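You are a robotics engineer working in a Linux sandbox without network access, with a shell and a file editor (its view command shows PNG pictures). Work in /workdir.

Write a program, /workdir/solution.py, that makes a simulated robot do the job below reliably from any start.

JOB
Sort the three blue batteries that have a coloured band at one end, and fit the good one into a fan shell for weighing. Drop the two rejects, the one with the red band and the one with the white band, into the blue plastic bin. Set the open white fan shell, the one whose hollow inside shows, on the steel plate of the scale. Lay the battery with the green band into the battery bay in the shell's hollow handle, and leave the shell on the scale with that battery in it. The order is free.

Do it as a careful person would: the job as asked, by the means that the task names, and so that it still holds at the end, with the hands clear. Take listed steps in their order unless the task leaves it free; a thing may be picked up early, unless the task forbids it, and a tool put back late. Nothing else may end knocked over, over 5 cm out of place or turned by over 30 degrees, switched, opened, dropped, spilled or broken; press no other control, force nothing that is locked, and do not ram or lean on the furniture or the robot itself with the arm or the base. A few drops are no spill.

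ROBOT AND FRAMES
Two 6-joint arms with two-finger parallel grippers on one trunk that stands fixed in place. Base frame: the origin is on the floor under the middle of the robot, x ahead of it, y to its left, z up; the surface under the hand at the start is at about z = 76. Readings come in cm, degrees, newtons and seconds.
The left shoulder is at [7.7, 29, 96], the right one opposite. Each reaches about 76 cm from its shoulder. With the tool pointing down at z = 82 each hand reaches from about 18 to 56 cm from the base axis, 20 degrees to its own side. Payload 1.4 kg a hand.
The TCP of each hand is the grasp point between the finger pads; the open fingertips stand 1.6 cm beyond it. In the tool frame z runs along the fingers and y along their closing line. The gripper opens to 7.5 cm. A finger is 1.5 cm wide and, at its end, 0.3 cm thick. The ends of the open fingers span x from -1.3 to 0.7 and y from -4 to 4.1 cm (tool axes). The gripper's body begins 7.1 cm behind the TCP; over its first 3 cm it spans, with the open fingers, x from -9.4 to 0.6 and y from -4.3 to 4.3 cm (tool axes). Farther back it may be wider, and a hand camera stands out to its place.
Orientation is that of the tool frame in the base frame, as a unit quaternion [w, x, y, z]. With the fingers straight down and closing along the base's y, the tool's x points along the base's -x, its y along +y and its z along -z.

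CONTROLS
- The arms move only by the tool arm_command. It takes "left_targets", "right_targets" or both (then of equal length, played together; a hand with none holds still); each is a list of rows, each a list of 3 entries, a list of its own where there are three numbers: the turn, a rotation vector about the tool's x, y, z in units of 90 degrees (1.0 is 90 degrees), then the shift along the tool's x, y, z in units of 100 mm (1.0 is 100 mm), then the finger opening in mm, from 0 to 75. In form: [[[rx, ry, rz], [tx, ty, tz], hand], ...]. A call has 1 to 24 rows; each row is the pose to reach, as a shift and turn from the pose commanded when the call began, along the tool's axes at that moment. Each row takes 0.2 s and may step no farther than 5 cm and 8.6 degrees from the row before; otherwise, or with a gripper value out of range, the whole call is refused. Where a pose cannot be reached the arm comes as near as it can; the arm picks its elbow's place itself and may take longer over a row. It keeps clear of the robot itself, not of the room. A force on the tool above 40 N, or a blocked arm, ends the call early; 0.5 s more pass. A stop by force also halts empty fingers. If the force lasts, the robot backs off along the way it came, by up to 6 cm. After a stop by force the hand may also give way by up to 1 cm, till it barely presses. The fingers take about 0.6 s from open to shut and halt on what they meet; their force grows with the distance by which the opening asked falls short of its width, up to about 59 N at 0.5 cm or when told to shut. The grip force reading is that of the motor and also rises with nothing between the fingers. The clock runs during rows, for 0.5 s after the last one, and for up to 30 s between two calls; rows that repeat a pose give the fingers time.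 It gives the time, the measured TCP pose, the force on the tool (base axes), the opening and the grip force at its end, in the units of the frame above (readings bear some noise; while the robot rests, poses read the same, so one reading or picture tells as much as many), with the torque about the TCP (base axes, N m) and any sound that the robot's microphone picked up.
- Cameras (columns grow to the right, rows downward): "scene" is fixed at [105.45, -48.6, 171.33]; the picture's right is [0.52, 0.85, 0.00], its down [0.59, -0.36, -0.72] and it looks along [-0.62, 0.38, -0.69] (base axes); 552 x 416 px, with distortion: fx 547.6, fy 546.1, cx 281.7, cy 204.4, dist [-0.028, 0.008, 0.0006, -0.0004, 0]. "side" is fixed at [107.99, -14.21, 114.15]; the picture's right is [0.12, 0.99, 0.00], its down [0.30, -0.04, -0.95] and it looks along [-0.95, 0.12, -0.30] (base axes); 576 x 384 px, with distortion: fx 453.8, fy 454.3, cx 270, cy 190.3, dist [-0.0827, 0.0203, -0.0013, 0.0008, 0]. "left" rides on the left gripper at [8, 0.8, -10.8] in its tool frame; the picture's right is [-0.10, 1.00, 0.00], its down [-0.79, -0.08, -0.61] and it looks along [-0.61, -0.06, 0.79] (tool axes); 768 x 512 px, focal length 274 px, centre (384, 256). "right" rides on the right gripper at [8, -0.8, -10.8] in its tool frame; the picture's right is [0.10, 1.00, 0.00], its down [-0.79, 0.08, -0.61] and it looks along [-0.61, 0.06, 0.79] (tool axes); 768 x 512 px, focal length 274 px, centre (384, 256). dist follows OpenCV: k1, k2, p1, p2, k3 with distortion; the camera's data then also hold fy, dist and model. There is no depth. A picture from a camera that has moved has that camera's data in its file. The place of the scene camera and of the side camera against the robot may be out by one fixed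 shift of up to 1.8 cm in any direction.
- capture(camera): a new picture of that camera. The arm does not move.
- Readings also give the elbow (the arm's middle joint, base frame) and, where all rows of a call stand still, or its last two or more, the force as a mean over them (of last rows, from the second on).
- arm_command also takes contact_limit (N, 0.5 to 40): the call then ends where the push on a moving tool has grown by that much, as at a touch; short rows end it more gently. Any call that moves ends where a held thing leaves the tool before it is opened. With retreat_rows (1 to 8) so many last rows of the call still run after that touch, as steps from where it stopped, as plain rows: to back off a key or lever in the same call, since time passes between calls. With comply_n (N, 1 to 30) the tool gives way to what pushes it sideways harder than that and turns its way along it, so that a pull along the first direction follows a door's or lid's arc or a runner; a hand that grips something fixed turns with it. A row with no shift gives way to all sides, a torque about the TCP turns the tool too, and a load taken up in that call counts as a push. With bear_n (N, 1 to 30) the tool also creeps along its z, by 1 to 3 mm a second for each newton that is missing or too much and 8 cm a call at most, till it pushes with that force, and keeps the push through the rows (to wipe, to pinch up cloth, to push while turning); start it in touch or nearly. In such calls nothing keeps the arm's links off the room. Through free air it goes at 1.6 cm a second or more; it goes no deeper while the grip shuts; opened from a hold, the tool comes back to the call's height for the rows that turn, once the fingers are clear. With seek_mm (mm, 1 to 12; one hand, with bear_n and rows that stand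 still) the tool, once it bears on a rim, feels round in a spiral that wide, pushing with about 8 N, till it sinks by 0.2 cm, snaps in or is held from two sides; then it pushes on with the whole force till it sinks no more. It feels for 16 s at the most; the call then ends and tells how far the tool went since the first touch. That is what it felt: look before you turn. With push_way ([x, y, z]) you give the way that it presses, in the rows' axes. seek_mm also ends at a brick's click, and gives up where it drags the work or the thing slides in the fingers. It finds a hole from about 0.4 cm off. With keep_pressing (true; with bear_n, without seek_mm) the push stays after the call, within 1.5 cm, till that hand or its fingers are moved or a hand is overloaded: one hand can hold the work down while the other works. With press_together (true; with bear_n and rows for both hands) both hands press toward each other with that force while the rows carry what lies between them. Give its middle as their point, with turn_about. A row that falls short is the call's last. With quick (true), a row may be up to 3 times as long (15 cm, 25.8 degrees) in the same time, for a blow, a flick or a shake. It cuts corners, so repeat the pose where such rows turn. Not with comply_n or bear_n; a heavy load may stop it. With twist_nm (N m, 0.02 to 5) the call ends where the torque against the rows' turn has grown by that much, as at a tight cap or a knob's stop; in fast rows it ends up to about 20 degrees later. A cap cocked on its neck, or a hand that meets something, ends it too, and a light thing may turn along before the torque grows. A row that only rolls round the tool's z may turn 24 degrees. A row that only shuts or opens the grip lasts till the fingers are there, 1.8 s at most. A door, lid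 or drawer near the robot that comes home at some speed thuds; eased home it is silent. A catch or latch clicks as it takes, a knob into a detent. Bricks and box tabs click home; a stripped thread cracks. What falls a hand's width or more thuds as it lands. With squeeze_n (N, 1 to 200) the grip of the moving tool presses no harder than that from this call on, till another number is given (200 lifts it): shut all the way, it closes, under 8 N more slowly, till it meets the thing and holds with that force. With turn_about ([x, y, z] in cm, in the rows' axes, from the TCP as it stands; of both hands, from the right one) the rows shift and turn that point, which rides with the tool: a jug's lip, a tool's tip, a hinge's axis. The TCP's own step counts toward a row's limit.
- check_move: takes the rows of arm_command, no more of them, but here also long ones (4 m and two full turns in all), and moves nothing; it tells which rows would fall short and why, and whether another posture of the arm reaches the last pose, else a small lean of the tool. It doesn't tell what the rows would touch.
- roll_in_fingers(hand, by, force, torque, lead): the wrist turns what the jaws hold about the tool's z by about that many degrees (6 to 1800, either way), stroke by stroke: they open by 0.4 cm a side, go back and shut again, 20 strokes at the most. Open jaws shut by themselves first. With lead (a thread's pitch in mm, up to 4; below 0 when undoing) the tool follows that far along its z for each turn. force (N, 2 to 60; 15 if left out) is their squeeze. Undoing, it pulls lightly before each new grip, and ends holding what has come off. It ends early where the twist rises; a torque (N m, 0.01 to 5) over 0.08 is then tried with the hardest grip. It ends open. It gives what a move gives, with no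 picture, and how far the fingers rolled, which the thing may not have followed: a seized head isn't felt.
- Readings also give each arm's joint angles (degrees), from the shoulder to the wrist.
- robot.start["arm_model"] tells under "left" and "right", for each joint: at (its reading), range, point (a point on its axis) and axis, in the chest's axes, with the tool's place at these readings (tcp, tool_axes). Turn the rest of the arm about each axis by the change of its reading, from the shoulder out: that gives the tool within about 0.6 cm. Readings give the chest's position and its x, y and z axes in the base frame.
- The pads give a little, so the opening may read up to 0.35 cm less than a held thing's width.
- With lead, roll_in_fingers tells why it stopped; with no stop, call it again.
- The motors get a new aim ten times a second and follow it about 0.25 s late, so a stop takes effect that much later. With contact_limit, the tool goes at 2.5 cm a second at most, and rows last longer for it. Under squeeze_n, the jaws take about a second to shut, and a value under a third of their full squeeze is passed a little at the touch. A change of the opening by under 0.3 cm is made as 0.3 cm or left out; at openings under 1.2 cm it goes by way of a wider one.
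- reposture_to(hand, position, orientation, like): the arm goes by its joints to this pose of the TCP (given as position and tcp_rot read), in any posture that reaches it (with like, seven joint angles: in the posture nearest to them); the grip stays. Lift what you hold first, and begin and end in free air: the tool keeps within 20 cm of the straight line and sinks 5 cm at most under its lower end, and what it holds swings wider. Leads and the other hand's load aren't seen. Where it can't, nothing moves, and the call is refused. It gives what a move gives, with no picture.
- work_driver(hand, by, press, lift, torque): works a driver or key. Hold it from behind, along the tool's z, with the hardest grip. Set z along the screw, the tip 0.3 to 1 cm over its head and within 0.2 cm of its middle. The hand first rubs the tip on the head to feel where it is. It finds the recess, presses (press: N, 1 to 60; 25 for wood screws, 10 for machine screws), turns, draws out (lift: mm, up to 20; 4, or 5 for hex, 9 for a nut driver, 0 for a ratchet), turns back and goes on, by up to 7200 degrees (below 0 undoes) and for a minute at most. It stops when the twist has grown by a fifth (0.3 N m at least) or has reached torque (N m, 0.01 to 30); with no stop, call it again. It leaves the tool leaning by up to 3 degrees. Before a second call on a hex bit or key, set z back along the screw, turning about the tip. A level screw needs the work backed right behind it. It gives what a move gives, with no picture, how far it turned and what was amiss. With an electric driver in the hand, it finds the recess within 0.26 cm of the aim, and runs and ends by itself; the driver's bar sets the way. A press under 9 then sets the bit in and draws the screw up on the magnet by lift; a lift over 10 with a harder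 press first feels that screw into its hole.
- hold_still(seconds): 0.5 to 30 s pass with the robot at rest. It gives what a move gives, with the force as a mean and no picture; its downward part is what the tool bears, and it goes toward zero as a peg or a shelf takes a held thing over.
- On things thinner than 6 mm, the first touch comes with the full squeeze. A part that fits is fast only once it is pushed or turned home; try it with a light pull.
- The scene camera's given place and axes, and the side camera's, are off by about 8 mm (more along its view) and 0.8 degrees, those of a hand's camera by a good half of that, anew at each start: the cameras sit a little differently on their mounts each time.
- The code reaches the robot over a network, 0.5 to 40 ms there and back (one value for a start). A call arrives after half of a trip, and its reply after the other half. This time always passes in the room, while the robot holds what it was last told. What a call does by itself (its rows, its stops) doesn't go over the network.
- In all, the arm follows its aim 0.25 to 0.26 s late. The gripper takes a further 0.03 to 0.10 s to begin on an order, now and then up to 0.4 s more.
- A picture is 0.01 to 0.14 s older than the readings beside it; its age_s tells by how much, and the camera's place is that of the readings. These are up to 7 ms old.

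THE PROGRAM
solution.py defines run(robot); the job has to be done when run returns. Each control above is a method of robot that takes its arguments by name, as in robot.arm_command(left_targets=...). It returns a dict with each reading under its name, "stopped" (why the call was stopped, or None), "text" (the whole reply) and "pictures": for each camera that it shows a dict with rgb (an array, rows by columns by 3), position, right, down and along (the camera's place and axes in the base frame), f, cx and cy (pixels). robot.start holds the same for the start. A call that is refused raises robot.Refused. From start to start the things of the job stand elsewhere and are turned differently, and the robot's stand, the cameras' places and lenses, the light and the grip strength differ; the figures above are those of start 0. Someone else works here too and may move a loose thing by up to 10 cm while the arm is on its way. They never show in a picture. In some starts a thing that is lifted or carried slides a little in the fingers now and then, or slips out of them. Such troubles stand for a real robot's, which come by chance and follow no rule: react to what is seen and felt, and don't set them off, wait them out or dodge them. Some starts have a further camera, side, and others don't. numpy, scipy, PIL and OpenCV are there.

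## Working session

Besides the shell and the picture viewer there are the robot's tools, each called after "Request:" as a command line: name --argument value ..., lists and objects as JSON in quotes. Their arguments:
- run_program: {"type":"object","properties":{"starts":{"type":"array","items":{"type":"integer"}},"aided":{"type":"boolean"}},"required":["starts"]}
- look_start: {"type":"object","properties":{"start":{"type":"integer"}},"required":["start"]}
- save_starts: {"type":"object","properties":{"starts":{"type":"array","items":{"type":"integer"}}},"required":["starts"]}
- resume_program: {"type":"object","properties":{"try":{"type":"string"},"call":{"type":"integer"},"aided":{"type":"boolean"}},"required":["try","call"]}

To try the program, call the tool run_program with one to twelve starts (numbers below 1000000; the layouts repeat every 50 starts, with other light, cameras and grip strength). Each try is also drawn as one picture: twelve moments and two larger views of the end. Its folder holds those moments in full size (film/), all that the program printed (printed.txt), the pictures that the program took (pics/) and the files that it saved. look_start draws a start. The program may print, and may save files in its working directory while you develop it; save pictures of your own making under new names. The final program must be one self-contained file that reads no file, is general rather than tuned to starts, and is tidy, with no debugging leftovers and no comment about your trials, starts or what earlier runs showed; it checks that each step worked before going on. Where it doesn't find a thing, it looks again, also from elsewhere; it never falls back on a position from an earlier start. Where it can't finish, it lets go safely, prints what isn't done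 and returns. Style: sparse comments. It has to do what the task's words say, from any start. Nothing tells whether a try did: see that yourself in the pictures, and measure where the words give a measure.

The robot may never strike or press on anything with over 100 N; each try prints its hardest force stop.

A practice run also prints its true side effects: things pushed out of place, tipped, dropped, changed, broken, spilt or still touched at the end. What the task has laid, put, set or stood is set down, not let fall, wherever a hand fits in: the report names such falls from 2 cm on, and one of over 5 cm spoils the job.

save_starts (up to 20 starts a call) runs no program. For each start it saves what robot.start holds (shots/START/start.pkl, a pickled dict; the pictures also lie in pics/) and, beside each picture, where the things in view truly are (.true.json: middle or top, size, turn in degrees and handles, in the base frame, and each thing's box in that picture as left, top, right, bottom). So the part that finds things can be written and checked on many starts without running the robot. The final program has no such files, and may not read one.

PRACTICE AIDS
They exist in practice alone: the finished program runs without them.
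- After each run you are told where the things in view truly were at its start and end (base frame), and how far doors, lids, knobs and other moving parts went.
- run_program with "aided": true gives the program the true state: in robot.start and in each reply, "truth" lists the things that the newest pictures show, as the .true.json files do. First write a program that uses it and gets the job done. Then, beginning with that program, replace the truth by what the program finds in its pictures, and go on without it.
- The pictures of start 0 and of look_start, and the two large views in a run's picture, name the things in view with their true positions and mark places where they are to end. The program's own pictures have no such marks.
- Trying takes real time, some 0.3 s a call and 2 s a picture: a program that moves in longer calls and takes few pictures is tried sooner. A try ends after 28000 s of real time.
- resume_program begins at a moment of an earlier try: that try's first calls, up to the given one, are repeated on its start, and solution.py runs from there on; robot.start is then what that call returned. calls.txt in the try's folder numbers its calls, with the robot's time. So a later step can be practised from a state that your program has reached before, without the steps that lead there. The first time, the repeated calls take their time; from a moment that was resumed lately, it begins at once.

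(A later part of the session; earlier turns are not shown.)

```bash
cd /workdir && cat dev/base.py && cat solution.py && cat dev/evalsee.py dev/ov.py dev/mont.py dev/summ.py
```

```text
import numpy as np, cv2, pickle
from scipy.spatial.transform import Rotation as Rot
from scipy.optimize import least_squares

def rotv(v): return Rot.from_rotvec(v).as_matrix()
def logr(R): return Rot.from_matrix(R).as_rotvec()
def quat(q): return Rot.from_quat([q[1],q[2],q[3],q[0]]).as_matrix()
def rz(d): return rotv([0,0,np.radians(d)])
def unit(v):
    v=np.asarray(v,float); return v/np.linalg.norm(v)
DOWN=np.diag([-1.,1,-1])
def tool(yaw,lean=0,side=0):
    return rz(yaw)@rotv([np.radians(side),0,0])@rotv([0,-np.radians(lean),0])@DOWN

def ik(hand,p,R):
    s=1 if hand=='left' else -1
    W=p+R@np.array([-4.33,0,-16.66])
    d=W[:2]-[6,30*s]; az=np.arctan2(d[1],d[0])
    r=np.array([np.cos(az),np.sin(az),0]); t=np.array([-r[1],r[0],0])
    z=R[:,2]
    th=np.arctan2(z@r,-z[2]); ph=np.arcsin(np.clip(z@t,-1,1))
    a=np.hypot(*d)-2-7.4*np.sin(th); b=W[2]+7.4*np.cos(th)-96
    D=np.hypot(a,b); L1,L2=26.4,25.23
    c=(D*D-L1*L1-L2*L2)/(2*L1*L2)
    e=np.arccos(np.clip(c,-1,1))
    j2=np.arctan2(a,b)-np.arctan2(L2*np.sin(e),L1+L2*np.cos(e))
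    j3=e+np.radians(13.77)
    j4=np.pi-th-j2-j3
    n=r*np.cos(th)+np.array([0,0,np.sin(th)])
    roll=np.arctan2(R[:,1]@n,-R[:,0]@n)
    return np.degrees([az,j2,j3,j4,ph,roll]),D

class Arm:
    def __init__(s,robot,hand,log):
        s.r=robot;s.h=hand;s.log=log
        s.read(robot.start); s.cp,s.cR=s.p.copy(),s.R.copy(); s.grip=75
    def read(s,o):
        s.o=o;s.p=np.array(o[s.h+'_position']);s.R=quat(o[s.h+'_tcp_rot']);s.gap=o[s.h+'_finger_gap'];s.f=np.array(o[s.h+'_force'])
    def go(s,p,R,grip=None,step=3.,turn=7.,hold=0,**kw):
        p=np.array(p,float)
        if grip is not None: s.grip=grip
        w=logr(s.cR.T@R); n=max(1,int(np.ceil(max(np.linalg.norm(p-s.cp)/step,np.degrees(np.linalg.norm(w))/turn))))
        poses=[(s.cp+(p-s.cp)*k/n,s.cR@rotv(w*k/n)) for k in range(1,n+1)]+[(p,R)]*hold
        while poses:
            part,poses=poses[:24],poses[24:]
            rows=[[list(logr(s.cR.T@b)/(np.pi/2)),list(s.cR.T@(a-s.cp)/10),float(s.grip)] for a,b in part]
            o=s.r.arm_command(**{s.h+'_targets':rows},**kw)
            s.cp,s.cR=part[-1]; s.read(o)
            s.log.append(dict(kind='move',hand=s.h,cp=s.cp,cR=s.cR,o={k:v for k,v in o.items()}))
            if o['stopped']: return o
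        return o
    def look(s,cam=None):
        o=s.r.capture(camera=cam or s.h)
        s.log.append(dict(kind='look',hand=s.h,cp=s.cp,cR=s.cR,o=o))
        return o

WOFF=np.array([-4.33,0,-16.66])
def posture(hand,p,R):
    s=1 if hand=='left' else -1
    W=p+R@WOFF; q,D=ik(hand,p,R)
    return np.array([q[0],np.hypot(W[0]-6,W[1]-30*s),W[2],180-q[1]-q[2]-q[3],q[4],q[5]])
def unposture(hand,u):
    s=1 if hand=='left' else -1
    R=rz(u[0])@rotv([0,-np.radians(u[3]),0])@rotv([np.radians(u[4]),0,0])@DOWN@rz(u[5])
    W=np.array([6,30*s,u[2]])+rz(u[0])@[u[1],0,0]
    return W-R@WOFF,R
def margin(hand,p,R):
    q,D=ik(hand,p,R)
    return min((51.6-D)*5,118-abs(q[5]),88-abs(q[3]),88-abs(q[4]),175-q[2])
def play(s,poses,**kw):
    while poses:
        part,poses=poses[:24],poses[24:]
        rows=[[list(logr(s.cR.T@b)/(np.pi/2)),list(s.cR.T@(a-s.cp)/10),float(s.grip)] for a,b in part]
        o=s.r.arm_command(**{s.h+'_targets':rows},**kw)
        s.cp,s.cR=part[-1]; s.read(o)
        s.log.append(dict(kind='move',hand=s.h,cp=s.cp,cR=s.cR,o=o))
        if o['stopped']: print('STOP',o['stopped']); return o
    return o
def swing(s,p,R,grip=None,**kw):
    if grip is not None: s.grip=grip
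    a,b=posture(s.h,s.cp,s.cR),posture(s.h,np.array(p,float),R)
    for n in range(1,200):
        P=[unposture(s.h,a+(b-a)*k/n) for k in range(n+1)]
        if all(np.linalg.norm(x[0]-y[0])<3.5 and np.linalg.norm(logr(x[1].T@y[1]))<np.radians(8) for x,y in zip(P,P[1:])): break
    return play(s,P[1:],**kw)
def settle(s,p,R,n=2,tol=.15):
    for i in range(n):
        e=np.array(p)-s.p
        if np.linalg.norm(e)<tol: break
        s.go(s.cp+e,R@s.R.T@s.cR)
Arm.swing=swing;Arm.settle=settle
def rep(a,tag=''): print(tag,'p',a.p.round(2),'err',(a.p-a.cp).round(2),np.degrees(logr(a.R@a.cR.T)).round(1),'F',a.f,'gap',a.gap,a.o[a.h+'_finger_force'],a.o['stopped'],a.o['t'])
import sys; sys.path.insert(0,'/workdir/dev')
from base import *
UP=np.array([0,0,1.])
def run(robot):
    log=[]
    T={t['name']:t for t in robot.start['truth']}
    def truth(tag):
        o=robot.capture(camera='scene'); log.append(dict(kind='look',hand=None,o=o))
        for t in o['truth']:
            T[t['name']]=t
        print(tag,[(n[:5],T[n]['centre'],T[n]['yaw'],T[n]['tilt']) for n in('fan shell','green-ringed battery')])
    r=Arm(robot,'right',log); l=Arm(robot,'left',log)
    l.swing([25,35,100],tool(0))
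    sh=np.array(T['fan shell']['centre']); yaw=T['fan shell']['yaw']
    g=sh+rz(yaw)@[1.0,.4,0]; g[2]=76+.5+1.6
    R=tool(yaw,0); print(margin('right',g,R))
    r.swing(g+8*UP,R,75); r.look(); r.go(g+3*UP,R); r.settle(g+3*UP,R); r.look(); r.go(r.cp-3*UP,r.cR,step=1); r.settle(g,R); rep(r,'at'); r.look()
    r.go(r.cp,r.cR,0,hold=5,squeeze_n=15); rep(r,'shut'); r.look(); truth('shut')
    r.go(r.cp+8*UP,r.cR); rep(r,'up'); r.look(); truth('up')
    r.swing([36,-6,90],tool(0)); r.look()
    for p,Rl in [([36,10,88],tool(-90,45)),([36,9,86],tool(-90,60)),([40,8,88],tool(-100,45))]:
        print(margin('left',np.array(p,float),Rl)); l.swing(p,Rl,75); l.look()
    l.swing([25,30,98],tool(0))
    pan=np.array(T['bench scale pan']['top'])
    Y=90; q=pan+rz(Y)@[1.0,.4,0]+2.1*UP; R=tool(Y)
    r.swing(q+6*UP,R); r.look(); r.settle(q+6*UP,R)
    for k in range(7):
        r.go(r.cp-UP*(4.5 if k==0 else .5),r.cR,step=1); rep(r,'down')
    truth('down')
    r.go(r.cp,r.cR,70,hold=3); r.go(r.cp+8*UP,r.cR); truth('free')
    sh=np.array(T['fan shell']['centre'])
    for d,Rr in [([0,0,7],tool(90)),([0,4,5],tool(90,-20)),([0,-4,5],tool(-90,-20)),([0,-8,5],tool(-90,-20)),([4,0,5],tool(0,-25)),([7,0,6],tool(0,-25)),([1,0,4],tool(0,20)),([2,0,4],tool(0,0)),([0,-1,4],tool(-90,0)),([0,-3,4],tool(-90,15)),([0,3,4],tool(90,15)),([2,2,4],tool(45,0)),([2,-2,4],tool(-45,0))]:
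        p=sh+d; m=margin('right',p,Rr)
        if m>1: r.swing(p,Rr,75); r.look()
        else: print('skip',d,m)
    b=np.array(T['green-ringed battery']['centre']); by=T['green-ringed battery']['yaw']
    g=b.copy(); g[2]=76+.4+1.6
    R=max([tool(by),tool(by+180)],key=lambda R:margin('right',g,R)); flip=R[:2,0]@rz(by)[:2,0]>0
    r.go(r.cp+5*UP,r.cR); r.swing(g+8*UP,R,40); r.look(); r.go(g+3*UP,R); r.settle(g+3*UP,R); r.look(); r.go(r.cp-3*UP,r.cR,step=1); r.settle(g,R); rep(r,'at'); r.look()
    r.go(r.cp,r.cR,0,hold=5,squeeze_n=20); rep(r,'shut'); r.look(); truth('shut')
    r.go(r.cp+12*UP,r.cR); rep(r,'up'); r.look(); truth('up')
    bay=np.array(T['battery bay']['top']); Y=T['battery bay']['yaw']+(0 if flip else 180)
    q=bay+2.0*UP; R=tool(Y); print('flip',flip,margin('right',q,R))
    r.swing(q+8*UP,R); r.look(); r.go(q+4*UP,R); r.settle(q+4*UP,R); r.look(); truth('hover')
    for k in range(7):
        r.go(r.cp-UP*(2 if k==0 else .5),r.cR,step=1); rep(r,'down')
    r.look(); truth('down')
    r.go(r.cp,r.cR,26,hold=3); r.look(); r.go(r.cp+8*UP,r.cR); r.look(); truth('free')
    pickle.dump(log,open('log.pkl','wb'))
import sys,time,json,pickle; sys.path.insert(0,'dev')
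from p1_see import *
np.set_printoptions(suppress=True,precision=2,linewidth=170,legacy='1.25')
def tcp(o,h): q=o[h+'_tcp_rot']; return pose(o[h+'_position'],Rotation.from_quat(q[1:]+q[:1]).as_matrix())
def views(s):
    st=pickle.load(open(f'shots/{s}/start.pkl','rb')); V={}; tips={}
    for c,p in st['pictures'].items():
        if c in('left','right'):
            T=tcp(st,c); g=st[c+'_finger_gap']; v=View(p,None,T,g); t=fingertips_seen(v,g)
            if t is not None:
                sh=apply(T,FINGERTIP)-apply(v.camera,t); tips[c]=T[:3,:3].T@sh; v=View(p,pose(sh)@v.camera,T,g)
            V[c]=v
        else: V[c]=View(p)
    th={t['name']:t for t in json.load(open(f'shots/{s}/pics/000_scene.true.json'))['things']}
    return V,th,tips
def draw(v,items):
    im=np.clip(np.dstack([v.value]*3)*300,0,255).astype('uint8'); im[v.hidden>0,0]=120
    for kind,F in items:
        for u in v.project(apply(F,MODELS[kind][2](v,F)[:,0])): cv2.circle(im,tuple(np.rint(u).astype(int)),0,(0,0,255),1)
    return im
if __name__=='__main__':
    rows=[];TP=[];t0=time.time()
    for s in range(int(sys.argv[1]),int(sys.argv[2])):
        V,th,tips=views(s); TP+=list(tips.values())
        for c,v in V.items():
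            out=[]
            for col,g in find_batteries(v).items(): out.append((col+'-ringed battery',Sighting(v,'battery',g),0,360))
            for g in find_shell(v): out.append(('fan shell',Sighting(v,'shell',g),0,360))
            for g in find_box(v,'grey',SCALE_SIZE,1.8,np.arange(-85,90,5)): out.append(('bench scale',Sighting(v,'scale',g,2),90,180))
            for g in find_box(v,'bin',BIN_SIZE,4,np.arange(0,180,10)): out.append(('parts bin',Sighting(v,'bin',g,3),90,180))
            for n,S,off,per in out:
                t=th[n]; rows.append((s,c,n,np.linalg.norm(S.pose[:2,3]-t['centre'][:2]),(yaw_of(S.pose)-t['yaw']-off+per/2)%per-per/2,S.shown,S.support))
        P=find_post(list(V.values()))
        if '-p' in sys.argv: print(s,None if P is None else (len(P),P.min(0)-th['bench scale']['centre'][:2],P.max(0)-th['bench scale']['centre'][:2]))
    print('time',time.time()-t0,'tips',len(TP),np.mean(TP,0),np.median(TP,0),np.std(TP,0),np.abs(TP).max(0))
    pickle.dump(rows,open('dev/rows.pkl','wb'))
    for n in sorted({r[2] for r in rows}):
        for cams in(('scene',),('side',),('left','right')):
            R=[r for r in rows if r[2]==n and r[1] in cams]; ok=[r for r in R if r[3]<6 and abs(r[4])<20]; bad=[r for r in R if r not in ok]
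            g=[r for r in ok if r[5]>=.6 and r[6]>=.6]
            print(n[:9],cams[0],'ok',len(ok),'good',len(g),'err',np.percentile([r[3] for r in g] or [0],[50,95]),'yaw',np.percentile([abs(r[4]) for r in g] or [0],[50,95]),'supp',np.percentile([r[6] for r in ok] or [0],[5,50]),'bad',len(bad),[(r[0],r[1][0],round(r[3]),round(r[4]),round(r[5],2),round(r[6],2)) for r in bad if r[6]>.5 and r[5]>.5][:5])
import sys; sys.path.insert(0,'dev')
from evalsee import *
def over(rgb,v,items,sc=2,box=None):
    im=cv2.resize(rgb[...,::-1],None,fx=sc,fy=sc,interpolation=cv2.INTER_CUBIC); im=(255*(im/255.)**.75).astype('uint8')
    cs,_=cv2.findContours(cv2.resize(v.hidden,None,fx=sc,fy=sc,interpolation=cv2.INTER_NEAREST),cv2.RETR_LIST,cv2.CHAIN_APPROX_NONE); cv2.drawContours(im,cs,-1,(255,0,255),1)
    for kind,F,lab in items:
        for u in v.project(apply(F,MODELS[kind][2](v,F)[:,0])): cv2.circle(im,tuple(np.rint(u*sc+(sc-1)/2).astype(int)),1,(0,255,255) if kind!='shell' else (0,0,255),-1)
        cv2.putText(im,lab,tuple(np.rint(v.project(F[:3,3])*sc).astype(int)),0,.45,(0,128,255),1)
    if box: im=im[box[1]*sc:box[3]*sc,box[0]*sc:box[2]*sc]
    return im
if __name__=='__main__':
  ims=[]
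  for s,c in((16,'right'),(6,'left'),(12,'left')):
    V,th,tips=views(s); v=V[c]; out=[]
    for col,g in find_batteries(v).items(): out.append(('battery',Sighting(v,'battery',g)))
    for g in find_shell(v): out.append(('shell',Sighting(v,'shell',g)))
    for g in find_box(v,'grey',SCALE_SIZE,1.8,np.arange(-85,90,5)): out.append(('scale',Sighting(v,'scale',g,2)))
    for g in find_box(v,'bin',BIN_SIZE,4,np.arange(0,180,10)): out.append(('bin',Sighting(v,'bin',g,3)))
    ims.append(over(pickle.load(open(f'shots/{s}/start.pkl','rb'))['pictures'][c]['rgb'],v,[(k,S.as_seen,'%.2f/%.2f'%(S.shown,S.support)) for k,S in out if S.support>.5],2,(0,40,768,330)))
  cv2.imwrite('dev/a.png',np.vstack(ims))
import cv2,sys,numpy as np
# mont.py out ncol scale x0,y0,x1,y1|all files...
out=sys.argv[1]; nc=int(sys.argv[2]); sc=float(sys.argv[3]); crop=sys.argv[4]
ims=[]
for f in sys.argv[5:]:
    im=cv2.imread(f)
    if crop!='all':
        x0,y0,x1,y1=map(int,crop.split(',')); im=im[y0:y1,x0:x1]
    im=cv2.resize(im,None,fx=sc,fy=sc,interpolation=cv2.INTER_CUBIC if sc>1 else cv2.INTER_AREA)
    if ims: im=cv2.resize(im,ims[0].shape[1::-1])
    cv2.putText(im,f.replace('runs/','').replace('pics/','').replace('.png','')[-28:],(5,14),0,0.45,(0,255,255),1)
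    ims.append(im)
while len(ims)%nc: ims.append(ims[0]*0)
cv2.imwrite(out,np.vstack([np.hstack(ims[i:i+nc]) for i in range(0,len(ims),nc)]))
import json,pickle,glob,os,sys
import numpy as np
for s in sorted(int(x) for x in os.listdir('shots')):
    th={}
    for f in glob.glob(f'shots/{s}/pics/*.true.json'):
        for t in json.load(open(f))['things']:
            th.setdefault(t['name'],t)
    st=pickle.load(open(f'shots/{s}/start.pkl','rb'))
    def g(n):
        t=th.get(n)
        if t is None: return '   --   '
        c=t.get('centre',t.get('top'))
        return '(%5.1f %5.1f %4.1f %4d)'%(*c,t['yaw'])
    print(s,'R',g('red-ringed battery'),'W',g('white-ringed battery'),'G',g('green-ringed battery'),'Sh',g('fan shell'),'bin',g('parts bin'),'pan',g('bench scale pan'),len(st['pictures']))
```

```bash
cd /workdir && python3 dev/summ.py && python3 dev/mont.py dev/a.png 2 1.3 all shots/0/pics/000_scene.png shots/27/pics/000_scene.png shots/5/pics/000_scene.png shots/12/pics/000_scene.png && ls runs/004_start27 runs/004_start27/pics | head -80
```

```text
0 R ( 26.7  11.9 76.9 -147) W ( 30.8  -7.1 76.9 -138) G ( 38.8  -6.2 76.9 -160) Sh ( 51.5  -4.1 77.3 -116) bin ( 46.2  17.7 79.3    7) pan ( 37.8 -27.0 77.8  -90) 4
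1 R ( 47.6   7.6 76.9  -47) W ( 35.1   9.6 76.9 -168) G ( 39.5  -2.5 76.9   -8) Sh ( 58.5 -18.3 77.3   82) bin ( 46.1  23.0 79.3  169) pan ( 42.8 -27.0 77.8  -90) 4
2 R ( 44.8  -0.1 76.9  -54) W ( 35.6  -2.3 76.9  146) G ( 34.5 -12.1 76.9  120) Sh ( 57.8  -6.9 77.4   73) bin ( 43.7  27.7 79.3  -68) pan ( 42.8 -27.0 77.8  -90) 4
3 R ( 43.9  13.2 76.9   29) W ( 34.5  13.4 76.9 -109) G ( 49.5   6.4 76.9  171) Sh ( 59.3  -1.4 77.3  -92) bin ( 47.8  25.3 79.4  104) pan ( 42.8 -22.0 77.8  -90) 4
4 R ( 39.3   9.8 76.9   96) W ( 32.3   1.5 76.9  -95) G ( 47.1   5.2 76.9  -73) Sh ( 58.0  -2.5 77.3  -92) bin ( 49.3  27.8 79.3  148) pan ( 42.8 -22.0 77.8  -90) 4
5 R ( 45.9  10.1 76.9  -24) W ( 33.2  -4.4 76.9   88) G ( 35.6 -13.6 76.9  129) Sh ( 56.3 -11.6 77.3  -97) bin ( 49.4  22.7 79.3  -94) pan ( 47.8 -32.0 77.8  -90) 4
6 R ( 37.2   4.4 76.9  -15) W ( 28.8  -6.4 76.9 -146) G ( 38.3  -5.6 76.9  117) Sh ( 50.3   3.3 77.3  120) bin ( 46.0  29.5 79.3 -141) pan ( 37.8 -22.0 77.8  -90) 4
7 R ( 31.8   4.9 76.9  -83) W ( 22.2   3.8 76.9 -140) G ( 45.4 -13.1 76.9 -175) Sh ( 50.1  -3.4 77.3  173) bin ( 38.4  22.7 79.3  -12) pan ( 37.8 -27.0 77.8  -90) 4
8 R ( 34.9  12.4 76.9 -131) W ( 21.7  16.8 76.9 -105) G ( 39.8  -7.2 76.9  -12) Sh ( 50.2   4.4 77.3   81) bin ( 46.4  30.5 79.3 -149) pan ( 37.8 -22.0 77.8  -90) 4
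9 R ( 40.6  -1.5 76.9  -34) W ( 32.7  15.4 76.9  167) G ( 51.8  -0.6 76.9   80) Sh ( 63.8  -0.7 77.3   82) bin ( 47.9  24.6 79.3  -51) pan ( 47.8 -22.0 77.8  -90) 4
10 R ( 30.2   2.9 76.9 -132) W ( 22.2  10.5 76.9 -122) G ( 29.2  -9.8 76.9    1) Sh ( 46.2  -1.5 77.3   80) bin ( 38.9  27.3 79.3   83) pan ( 37.8 -27.0 77.8  -90) 4
11 R ( 45.5  12.2 76.9   83) W ( 29.2  19.2 76.9 -100) G ( 38.7  -0.2 76.9   67) Sh ( 53.5  -2.4 77.3   80) bin ( 43.4  31.3 79.3   60) pan ( 37.8 -22.0 77.8  -90) 4
12 R ( 26.9  21.8 76.9 -132) W ( 37.9   0.8 76.9   98) G ( 45.7  -6.2 76.9  174) Sh ( 50.8   8.5 77.3  -39) bin ( 45.3  30.9 79.3  178) pan ( 37.8 -22.0 77.8  -90) 4
13 R ( 44.9   5.1 76.9  -84) W ( 31.3  13.6 76.9  -29) G ( 44.8  -4.2 76.9  -65) Sh ( 53.5  -2.3 77.3   80) bin ( 42.0  25.4 79.3  -92) pan ( 37.8 -22.0 77.8  -90) 4
14 R ( 26.6   6.8 76.9 -146) W ( 31.6  -5.2 76.9   40) G ( 39.2  -8.9 76.9   82) Sh ( 52.6   3.3 77.3  -94) bin ( 36.8  19.2 79.3   99) pan ( 37.8 -27.0 77.8  -90) 4
15 R ( 39.7  15.3 76.9   45) W ( 22.2  15.7 76.9  132) G ( 39.7   4.8 76.9 -150) Sh ( 53.5  -2.4 77.3   80) bin ( 44.6  32.0 79.3 -158) pan ( 37.8 -22.0 77.8  -90) 4
16 R ( 43.2   2.9 76.9  -65) W ( 23.7   3.5 76.9  142) G ( 24.2  -9.9 76.9  -19) Sh ( 50.3  -8.9 77.3   -2) bin ( 38.8  22.1 79.3  136) pan ( 37.8 -27.0 77.8  -90) 4
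17 R ( 54.6   7.8 76.9   62) W ( 31.7   7.2 76.9  -45) G ( 43.0  -0.3 76.9  -44) Sh ( 63.6   1.0 77.3 -100) bin ( 44.4  25.4 79.3   88) pan ( 47.8 -22.0 77.8  -90) 4
18 R ( 34.1   8.4 76.9  177) W ( 37.6   0.1 76.9 -149) G ( 43.8 -13.0 76.9 -175) Sh ( 54.8  -1.8 77.3  -23) bin ( 47.8  20.6 79.3  111) pan ( 42.8 -27.0 77.8  -90) 4
19 R ( 22.2  16.8 76.9   -2) W ( 26.7   8.9 76.9   25) G ( 38.3  -1.2 76.9 -138) Sh ( 47.9   6.2 77.3 -100) bin ( 41.8  33.2 79.3 -108) pan ( 37.8 -17.0 77.8  -90) 4
20 R ( 33.8  19.4 76.9   72) W ( 28.5   3.7 76.9 -146) G ( 49.2  -6.4 76.9  -10) Sh ( 50.1   7.9 77.3  -12) bin ( 46.7  30.5 79.3 -179) pan ( 37.8 -22.0 77.8  -90) 4
21 R ( 39.5  24.9 76.9   59) W ( 33.8  13.8 76.9   58) G ( 40.5   4.9 76.9   79) Sh ( 54.5  12.0 77.3   26) bin ( 55.3  28.4 79.3  -85) pan ( 42.8 -17.0 77.8  -90) 4
22 R ( 51.2  10.4 76.9 -152) W ( 31.0   4.8 76.9  -50) G ( 40.2  -9.3 76.9  114) Sh ( 54.1  -6.1 77.3 -123) bin ( 52.2  24.8 79.4 -137) pan ( 42.8 -27.0 77.8  -90) 4
23 R ( 45.0  -0.2 76.9 -158) W ( 35.6 -13.0 76.9  -51) G ( 30.1  -4.2 76.9 -115) Sh ( 55.4  -4.9 77.3   79) bin ( 45.6  28.2 79.3    2) pan ( 42.8 -27.0 77.8  -90) 4
24 R ( 36.5  -0.4 76.9  -80) W ( 31.1 -11.4 76.9  156) G ( 42.9 -14.6 76.9    2) Sh ( 51.1   0.6 77.3  120) bin ( 45.6  23.6 79.3  -47) pan ( 37.8 -27.0 77.8  -90) 4
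25 R ( 32.2   5.0 76.9  -61) W ( 23.3   8.8 76.9  169) G ( 33.4  -2.8 76.9  -28) Sh ( 51.3   6.3 77.3 -104) bin ( 45.7  29.4 79.3  -78) pan ( 37.8 -17.0 77.8  -90) 4
26 R ( 39.7  12.5 76.9  153) W ( 38.8  -1.3 76.9   91) G ( 36.8  -9.7 76.9 -166) Sh ( 60.0  -4.3 77.3   89) bin ( 54.5  14.3 79.3 -100) pan ( 42.8 -27.0 77.8  -90) 4
27 R ( 23.9  11.4 76.9   67) W ( 27.2   2.4 76.9  116) G ( 27.2 -12.2 76.9  141) Sh ( 46.7  -6.0 77.3   79) bin ( 43.8  24.5 79.3 -110) pan ( 37.8 -27.0 77.8  -90) 4
28 R ( 33.0  23.3 76.9   40) W ( 29.7  -8.6 76.9   84) G ( 37.1  -5.6 76.9 -116) Sh ( 53.2 -14.3 77.3   89) bin ( 47.5  26.1 79.3 -173) pan ( 37.8 -22.0 77.8  -90) 4
29 R ( 33.4   9.5 76.9  -20) W ( 23.3   4.1 76.9  134) G ( 32.0 -13.4 76.9 -102) Sh ( 50.1 -11.2 77.3  167) bin ( 40.2  23.9 79.3 -161) pan ( 37.8 -27.0 77.8  -90) 4
30 R ( 33.6   6.9 76.9   65) W ( 25.4  -1.0 76.9  115) G ( 36.8  -8.1 76.9  -64) Sh ( 50.4  -4.2 77.3  173) bin ( 49.3  19.7 79.3  -25) pan ( 37.8 -22.0 77.8  -90) 4
31 R ( 43.7   3.1 76.9  100) W ( 36.4  -1.4 76.9  121) G ( 44.4  -7.2 76.9  -60) Sh ( 55.9  -0.6 77.3   71) bin ( 46.1  24.3 79.3   26) pan ( 42.8 -27.0 77.8  -90) 4
32 R ( 36.3   4.6 76.9  -56) W ( 28.9  -0.8 76.9  156) G ( 40.7  -9.4 76.9  149) Sh ( 50.8   5.3 77.3  138) bin ( 46.8  29.8 79.3   39) pan ( 37.8 -22.0 77.8  -90) 4
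33 R ( 44.7  20.2 76.9   54) W ( 27.9  19.7 76.9  142) G ( 30.8  -6.2 76.9   33) Sh ( 54.4   8.0 77.3  -96) bin ( 42.0  33.4 79.3  -94) pan ( 37.8 -22.0 77.8  -90) 4
34 R ( 41.5  14.6 76.9 -114) W ( 34.7  -2.8 76.9  116) G ( 41.7 -15.2 76.9   -1) Sh ( 50.1  -1.8 77.3  -63) bin ( 42.9  30.9 79.3   39) pan ( 37.8 -27.0 77.8  -90) 4
35 R ( 37.8   5.1 76.9 -110) W ( 28.6  15.5 76.9  -77) G ( 33.5   5.3 76.9  -92) Sh ( 54.5  -4.2 77.3  153) bin ( 49.9  22.6 79.3  156) pan ( 42.8 -22.0 77.8  -90) 4
36 R ( 37.2  21.7 76.9  163) W ( 26.0  -4.6 76.9  158) G ( 35.6  -6.3 76.9  -87) Sh ( 47.5  -6.6 77.3 -115) bin ( 51.5  14.4 79.3  178) pan ( 37.8 -27.0 77.8  -90) 4
37 R ( 32.8   9.0 76.9  132) W ( 23.6  -0.9 76.9  113) G ( 25.8 -14.1 76.9  -39) Sh ( 49.6  -0.4 77.3  148) bin ( 43.8  24.5 79.3 -150) pan ( 37.8 -27.0 77.8  -90) 4
38 R ( 30.7  12.1 76.9  -65) W ( 25.5   3.0 76.9   98) G ( 27.9 -10.4 76.9 -178) Sh ( 45.3   2.0 77.3 -105) bin ( 45.4  23.9 79.4  133) pan ( 37.8 -27.0 77.8  -90) 4
39 R ( 44.9   3.8 76.9   57) W ( 31.1  11.2 76.9  -91) G ( 40.4  -5.3 76.9 -159) Sh ( 60.9  -0.8 77.3  -58) bin ( 48.2  26.3 79.3 -108) pan ( 47.8 -22.0 77.8  -90) 4
runs/004_start27:
calls.txt
film
film.png
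log.pkl
pics
printed.txt
solution.py

runs/004_start27/pics:
000_left.json
000_left.png
000_right.json
000_right.png
000_scene.json
000_scene.png
000_side.json
000_side.png
003_right.json
003_right.png
007_right.json
007_right.png
011_right.json
011_right.png
014_right.json
014_right.png
015_scene.json
015_scene.png
017_right.json
017_right.png
018_scene.json
018_scene.png
020_right.json
020_right.png
023_left.json
023_left.png
025_left.json
025_left.png
027_left.json
027_left.png
031_right.json
031_right.png
041_scene.json
041_scene.png
044_scene.json
044_scene.png
046_right.json
046_right.png
048_right.json
048_right.png
051_right.json
051_right.png
053_right.json
053_right.png
055_right.json
055_right.png
058_right.json
058_right.png
060_right.json
060_right.png
062_right.json
062_right.png
065_right.json
065_right.png
067_right.json
067_right.png
069_right.json
069_right.png
073_right.json
073_right.png
076_right.json
076_right.png
078_right.json
078_right.png
081_right.json
081_right.png
082_scene.json
082_scene.png
084_right.json
084_right.png
```

View /workdir/dev/a.png

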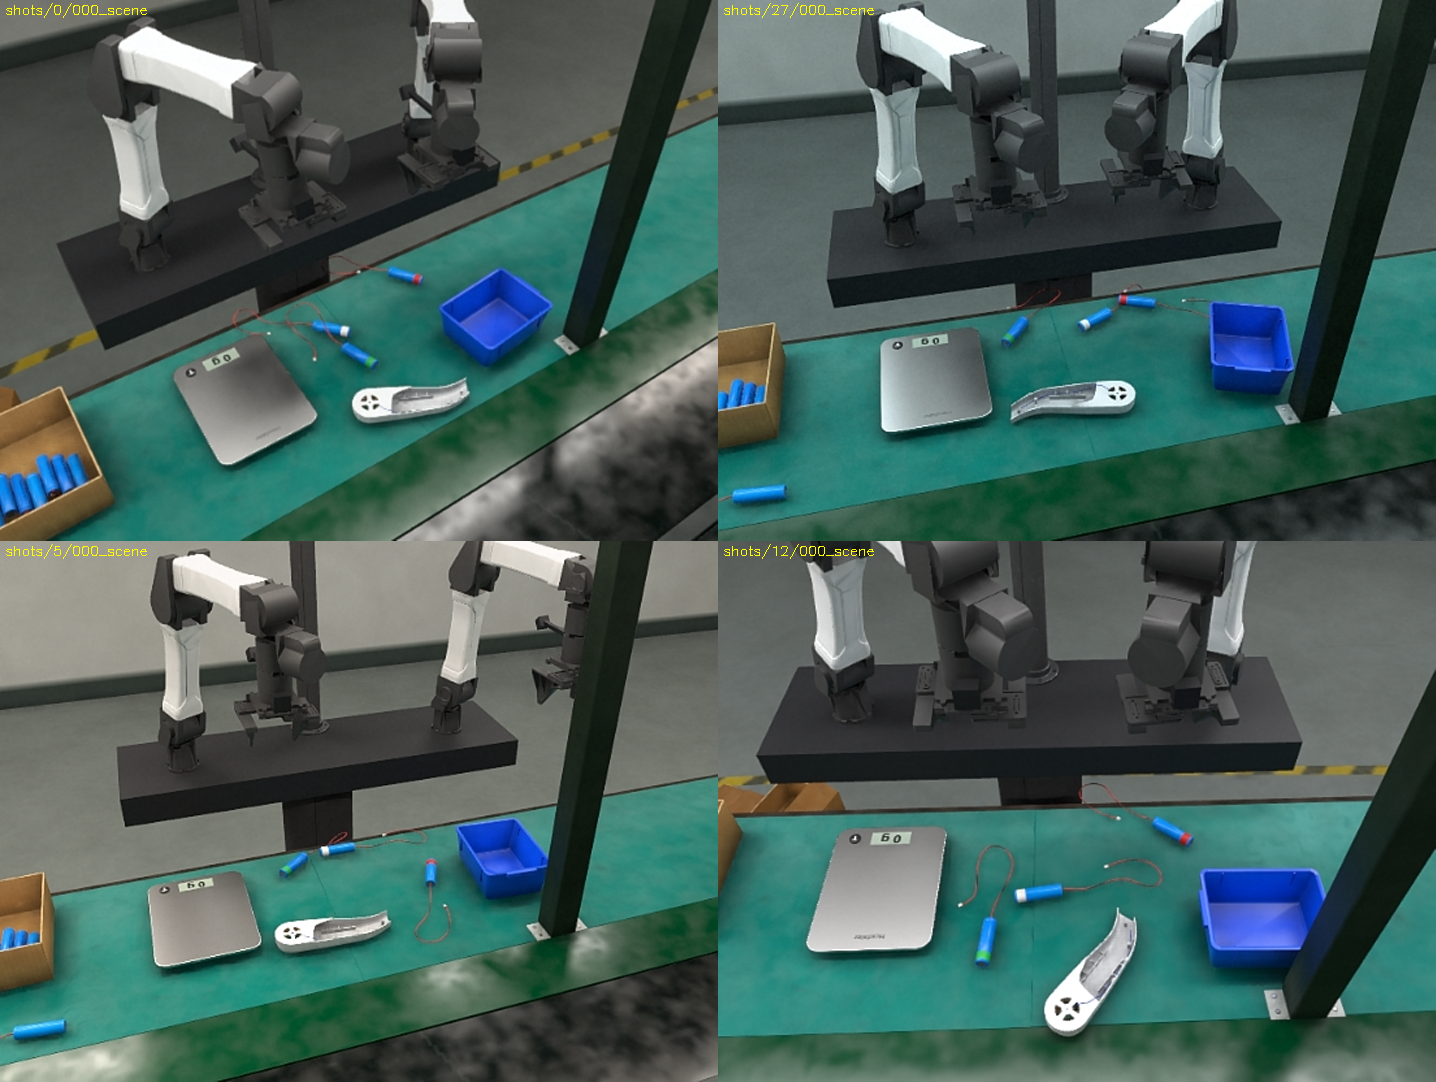

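```bash
cd /workdir && P=runs/004_start27/pics && python3 dev/mont.py dev/a.png 3 0.68 all $P/003_right.png $P/007_right.png $P/014_right.png $P/031_right.png $P/046_right.png $P/069_right.png $P/073_right.png $P/078_right.png $P/081_right.png && ls $P | grep png | tail -12; cat runs/004_start27/printed.txt | cut -c1-200 | head -50
```

```text
081_right.png
082_scene.png
084_right.png
085_scene.png
087_right.png
091_right.png
092_scene.png
101_right.png
102_scene.png
104_right.png
106_right.png
107_scene.png
12.746015330715217
at p [46.31 -5.02 77.88] err [-0.   -0.01  0.17] [ 0.2  0.1 -0.1] F [-5.9 -5.3  0.4] gap 7.5 0.1 None 9.2
shut p [46.3  -5.   77.81] err [-0.01  0.01  0.1 ] [ 0.2 -0.1 -0.1] F [0.2 0.  1.9] gap 5.22 16.0 None 12.5
shut [('fan s', [46.6, -5.9, 77.3], 80.0, 0), ('green', [27.2, -12.2, 76.9], 141.0, 0)]
up p [45.97 -5.29 84.21] err [-0.34 -0.28 -1.5 ] [-0.9  1.5  0. ] F [-2.5 -1.7 -2.3] gap 5.22 16.4 None 13.6
up [('fan s', [46.2, -6.2, 83.6], 80.0, 2), ('green', [27.2, -12.2, 76.9], 141.0, 0)]
46.55835718395125
31.7488206794455
42.949764947691094
down p [ 37.59 -26.    81.91] err [0.07 0.06 0.34] [-0.  -0.5 -0. ] F [-0.1  0.3  1.5] gap 5.22 16.7 None 29.9
down p [ 37.54 -26.01  81.46] err [0.02 0.05 0.39] [-0.  -0.3 -0. ] F [ 1.  -0.6  1.8] gap 5.22 16.6 None 30.6
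down p [ 37.69 -26.    80.95] err [0.17 0.06 0.38] [-0.  -0.3 -0. ] F [0.7 0.4 2.5] gap 5.22 16.1 None 31.3
down p [ 37.6  -26.02  80.37] err [0.08 0.04 0.3 ] [-0.1 -0.2 -0. ] F [-0.8  0.2  1.4] gap 5.22 16.4 None 32.0
down p [ 37.68 -26.    79.84] err [0.16 0.06 0.27] [-0.  -0.5 -0. ] F [-0.2  0.1  2. ] gap 5.22 16.6 None 32.7
down p [ 37.69 -25.97  79.4 ] err [0.17 0.09 0.33] [-0.  -0.3 -0. ] F [0.  0.4 1.5] gap 5.22 16.7 None 33.4
down p [ 37.69 -25.98  79.38] err [0.17 0.08 0.81] [ 0.1 -0.4 -0. ] F [-0.2  0.1  6. ] gap 5.22 16.6 None 34.1
down [('fan s', [38.2, -26.8, 79.2], 90.0, 2), ('green', [27.2, -12.2, 76.9], 141.0, 0)]
free [('fan s', [38.3, -26.8, 79.1], 90.0, 0), ('green', [27.2, -12.2, 76.9], 141.0, 0)]
skip [4, 0, 5] -4.433409673633193
skip [7, 0, 6] -23.18492890914399
at p [ 27.21 -12.25  77.89] err [0.08 0.18 0.4 ] [ 0.4 -0.3  0.1] F [0.3 0.7 2.6] gap 3.91 0.0 None 69.2
shut p [ 27.09 -12.29  77.79] err [-0.04  0.14  0.3 ] [ 0.3 -0.1  0.2] F [-0.4 -1.3  1.7] gap 1.75 17.0 None 72.3
shut [('fan s', [38.3, -26.8, 79.1], 90.0, 0), ('green', [27.3, -12.1, 76.9], 141.0, 2)]
up p [ 27.03 -12.44  89.2 ] err [-0.1  -0.01 -0.29] [-0.3  0.8  0.1] F [-0.4 -0.6 -3. ] gap 1.75 16.4 None 73.7
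up [('fan s', [38.3, -26.8, 79.1], 90.0, 0), ('green', [27.1, -12.2, 88.3], 141.0, 1)]
flip True 40.158927730890625
hover [('fan s', [38.3, -26.8, 79.1], 90.0, 0), ('green', [37.7, -27.1, 83.2], -91.0, 2)]
down p [ 37.71 -27.54  82.01] err [-0.    0.19  0.29] [ 0.1 -0.6  0.1] F [-0.5  0.   0.6] gap 1.77 16.3 None 80.3
down p [ 37.82 -27.58  81.54] err [0.11 0.15 0.32] [ 0.2 -0.5  0.1] F [0.1 1.  1.5] gap 1.77 16.3 None 81.0
down p [ 37.77 -27.61  80.95] err [0.06 0.12 0.23] [ 0.1 -0.6  0.1] F [-0.5 -0.2  1.9] gap 1.77 16.7 None 81.7
down p [ 37.85 -27.62  80.45] err [0.14 0.11 0.23] [ 0.2 -0.5  0.2] F [-0.3  1.1  2.3] gap 1.77 16.3 None 82.4
down p [ 37.84 -27.64  80.18] err [0.13 0.09 0.46] [ 0.2 -0.6  0.2] F [-0.4  0.5  3.2] gap 1.75 16.0 None 83.2
down p [ 37.85 -27.64  80.17] err [0.14 0.09 0.95] [ 0.2 -0.6  0.2] F [-2.7  0.8  6.4] gap 1.75 17.0 None 83.9
down p [ 37.85 -27.64  80.15] err [0.14 0.09 1.43] [ 0.1 -0.6  0.2] F [-3.5  0.9 10.8] gap 1.75 16.5 None 84.6
down [('fan s', [38.3, -26.8, 79.1], 90.0, 0), ('green', [37.9, -27.2, 79.3], -91.0, 2)]
free [('fan s', [37.6, -26.8, 85.2], 88.0, 4), ('green', [37.2, -27.3, 85.2], -93.0, 13)]
```

View /workdir/dev/a.png

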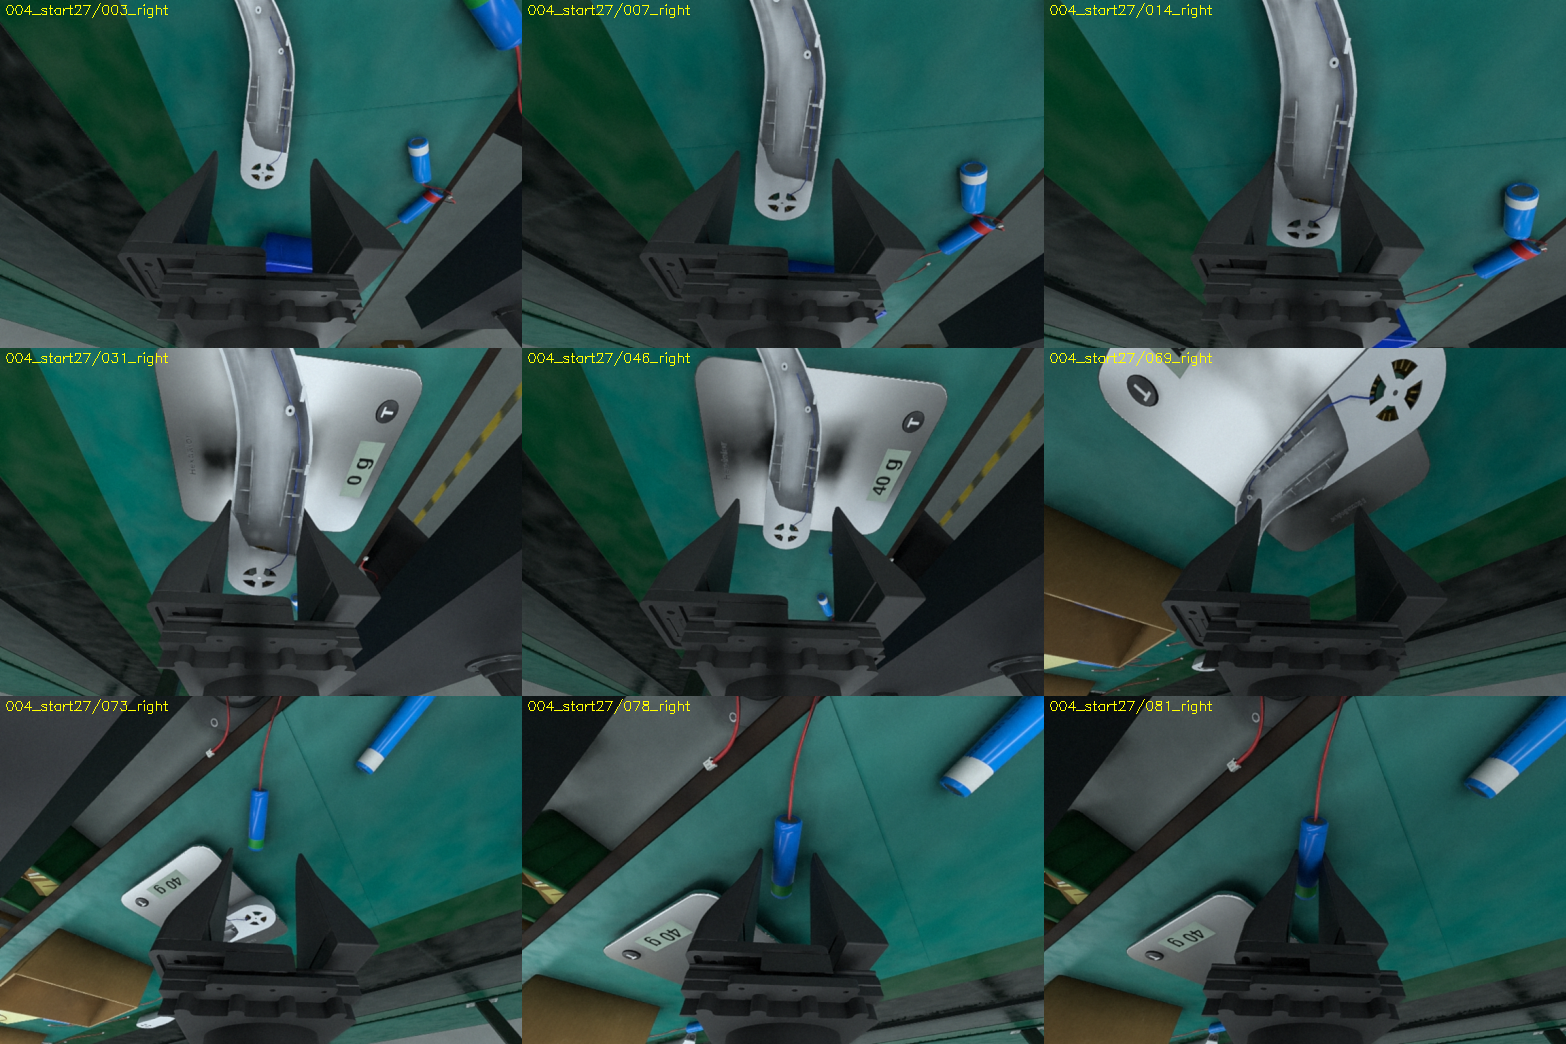

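```bash
cd /workdir && P=runs/004_start27/pics && python3 dev/mont.py dev/a.png 3 1.3 200,0,600,360 $P/084_right.png $P/087_right.png $P/091_right.png $P/101_right.png $P/104_right.png $P/106_right.png; cat runs/004_start27/calls.txt | head -20; python3 - <<'E'
import json
print(json.dumps(json.load(open('/workdir/shots/0/pics/000_scene.true.json')))[:3000])
E
```

```text
1 2.4 s arm_command
2 5.0 s arm_command
3 5.0 s capture
4 5.9 s arm_command
5 6.6 s arm_command
6 6.6 s capture
7 7.8 s arm_command
8 8.5 s arm_command
9 9.2 s arm_command
10 9.2 s capture
11 12.5 s arm_command
12 12.5 s capture
13 12.5 s capture
14 13.6 s arm_command
15 13.6 s capture
16 13.7 s capture
17 16.2 s arm_command
18 16.2 s capture
19 19.3 s arm_command
20 19.3 s capture
{"time_s": 0.0, "things": [{"name": "red-ringed battery", "centre": [26.7, 11.9, 76.9], "size": [6.8, 1.8, 1.8], "yaw": -147.0, "tilt": 0, "foot_top_z": [76.0, 77.8], "box": [298, 205, 326, 219]}, {"name": "parts bin", "centre": [46.2, 17.7, 79.3], "size": [12.2, 16.6, 6.6], "yaw": 7.0, "tilt": 0, "foot_top_z": [76.0, 82.6], "box": [338, 206, 425, 282]}, {"name": "white-ringed battery", "centre": [30.8, -7.1, 76.9], "size": [6.8, 1.8, 1.8], "yaw": -138.0, "tilt": 0, "foot_top_z": [76.0, 77.8], "box": [240, 247, 270, 260]}, {"name": "fan shell", "centre": [51.5, -4.1, 77.3], "size": [19.5, 6.7, 2.6], "yaw": -116.0, "tilt": 0, "foot_top_z": [76.0, 78.6], "box": [271, 290, 361, 326]}, {"name": "bench scale pan", "top": [37.8, -27.0, 77.8], "size": [14.6, 14.0], "yaw": -90.0}, {"name": "green-ringed battery", "centre": [38.8, -6.2, 76.9], "size": [6.8, 1.8, 1.8], "yaw": -160.0, "tilt": 0, "foot_top_z": [76.0, 77.8], "box": [263, 263, 291, 284]}, {"name": "battery bay", "top": [52.3, -3.8, 76.2], "size": [8.0, 2.3], "yaw": -116.0},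 {"name": "battery lead", "centre": [28.4, -10.1, 77.0], "corners": [[34.5, -12.7, 76.2], [35.6, -7.4, 76.9], [23.5, -8.5, 78.0], [23.1, -12.1, 76.6]], "top_z": 78.4, "box": [220, 232, 263, 275]}, {"name": "white-ringed battery plug", "centre": [25.2, -16.9, 76.2], "size": [0.6, 0.4, 0.3], "yaw": 62.0, "tilt": 1, "foot_top_z": [76.0, 76.3]}, {"name": "battery lead", "centre": [22.2, -16.6, 76.2], "corners": [[28.3, -9.4, 76.9], [28.3, -9.4, 76.9], [17.0, -18.5, 76.0], [19.7, -21.1, 76.1]], "top_z": 76.9, "box": [179, 237, 240, 257]}, {"name": "red-ringed battery plug", "centre": [20.8, 4.9, 76.8], "size": [0.6, 0.4, 0.3], "yaw": 58.0, "tilt": 17, "foot_top_z": [76.5, 77.0]}, {"name": "bench scale", "centre": [36.0, -27.0, 76.9], "size": [17.0, 22.0, 1.8], "yaw": -90.0, "tilt": 0, "foot_top_z": [76.0, 77.8], "box": [133, 257, 244, 359]}, {"name": "bench scale tare button", "centre": [27.4, -32.5, 77.9], "handles": [[27.4, -32.5, 78.1]], "moves": "slides", "axis": [0.0, 0.0, -1.0], "now": -0.0, "shut_open": [0.0, 0.2], "box": [143, 284, 151, 290]}, {"name": "battery lead", "centre": [16.8, 4.6, 75.3], "corners": [[23.8, 10.1, 76.9], [23.8, 10.1, 76.9], [11.5, 4.0, 74.0], [12.8, 1.1, 73.9]], "top_z": 76.9, "box": [247, 197, 299, 211]}, {"name": "fan wheel", "centre": [49.0, -10.6, 77.2], "moves": "turns", "axis": [0.0, 0.0, 1.0], "pivot": [49.0, -10.6, 77.0], "now": -0.0, "shut_open": [0.0, 360.0], "box": [278, 304, 292, 316]}]}
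```

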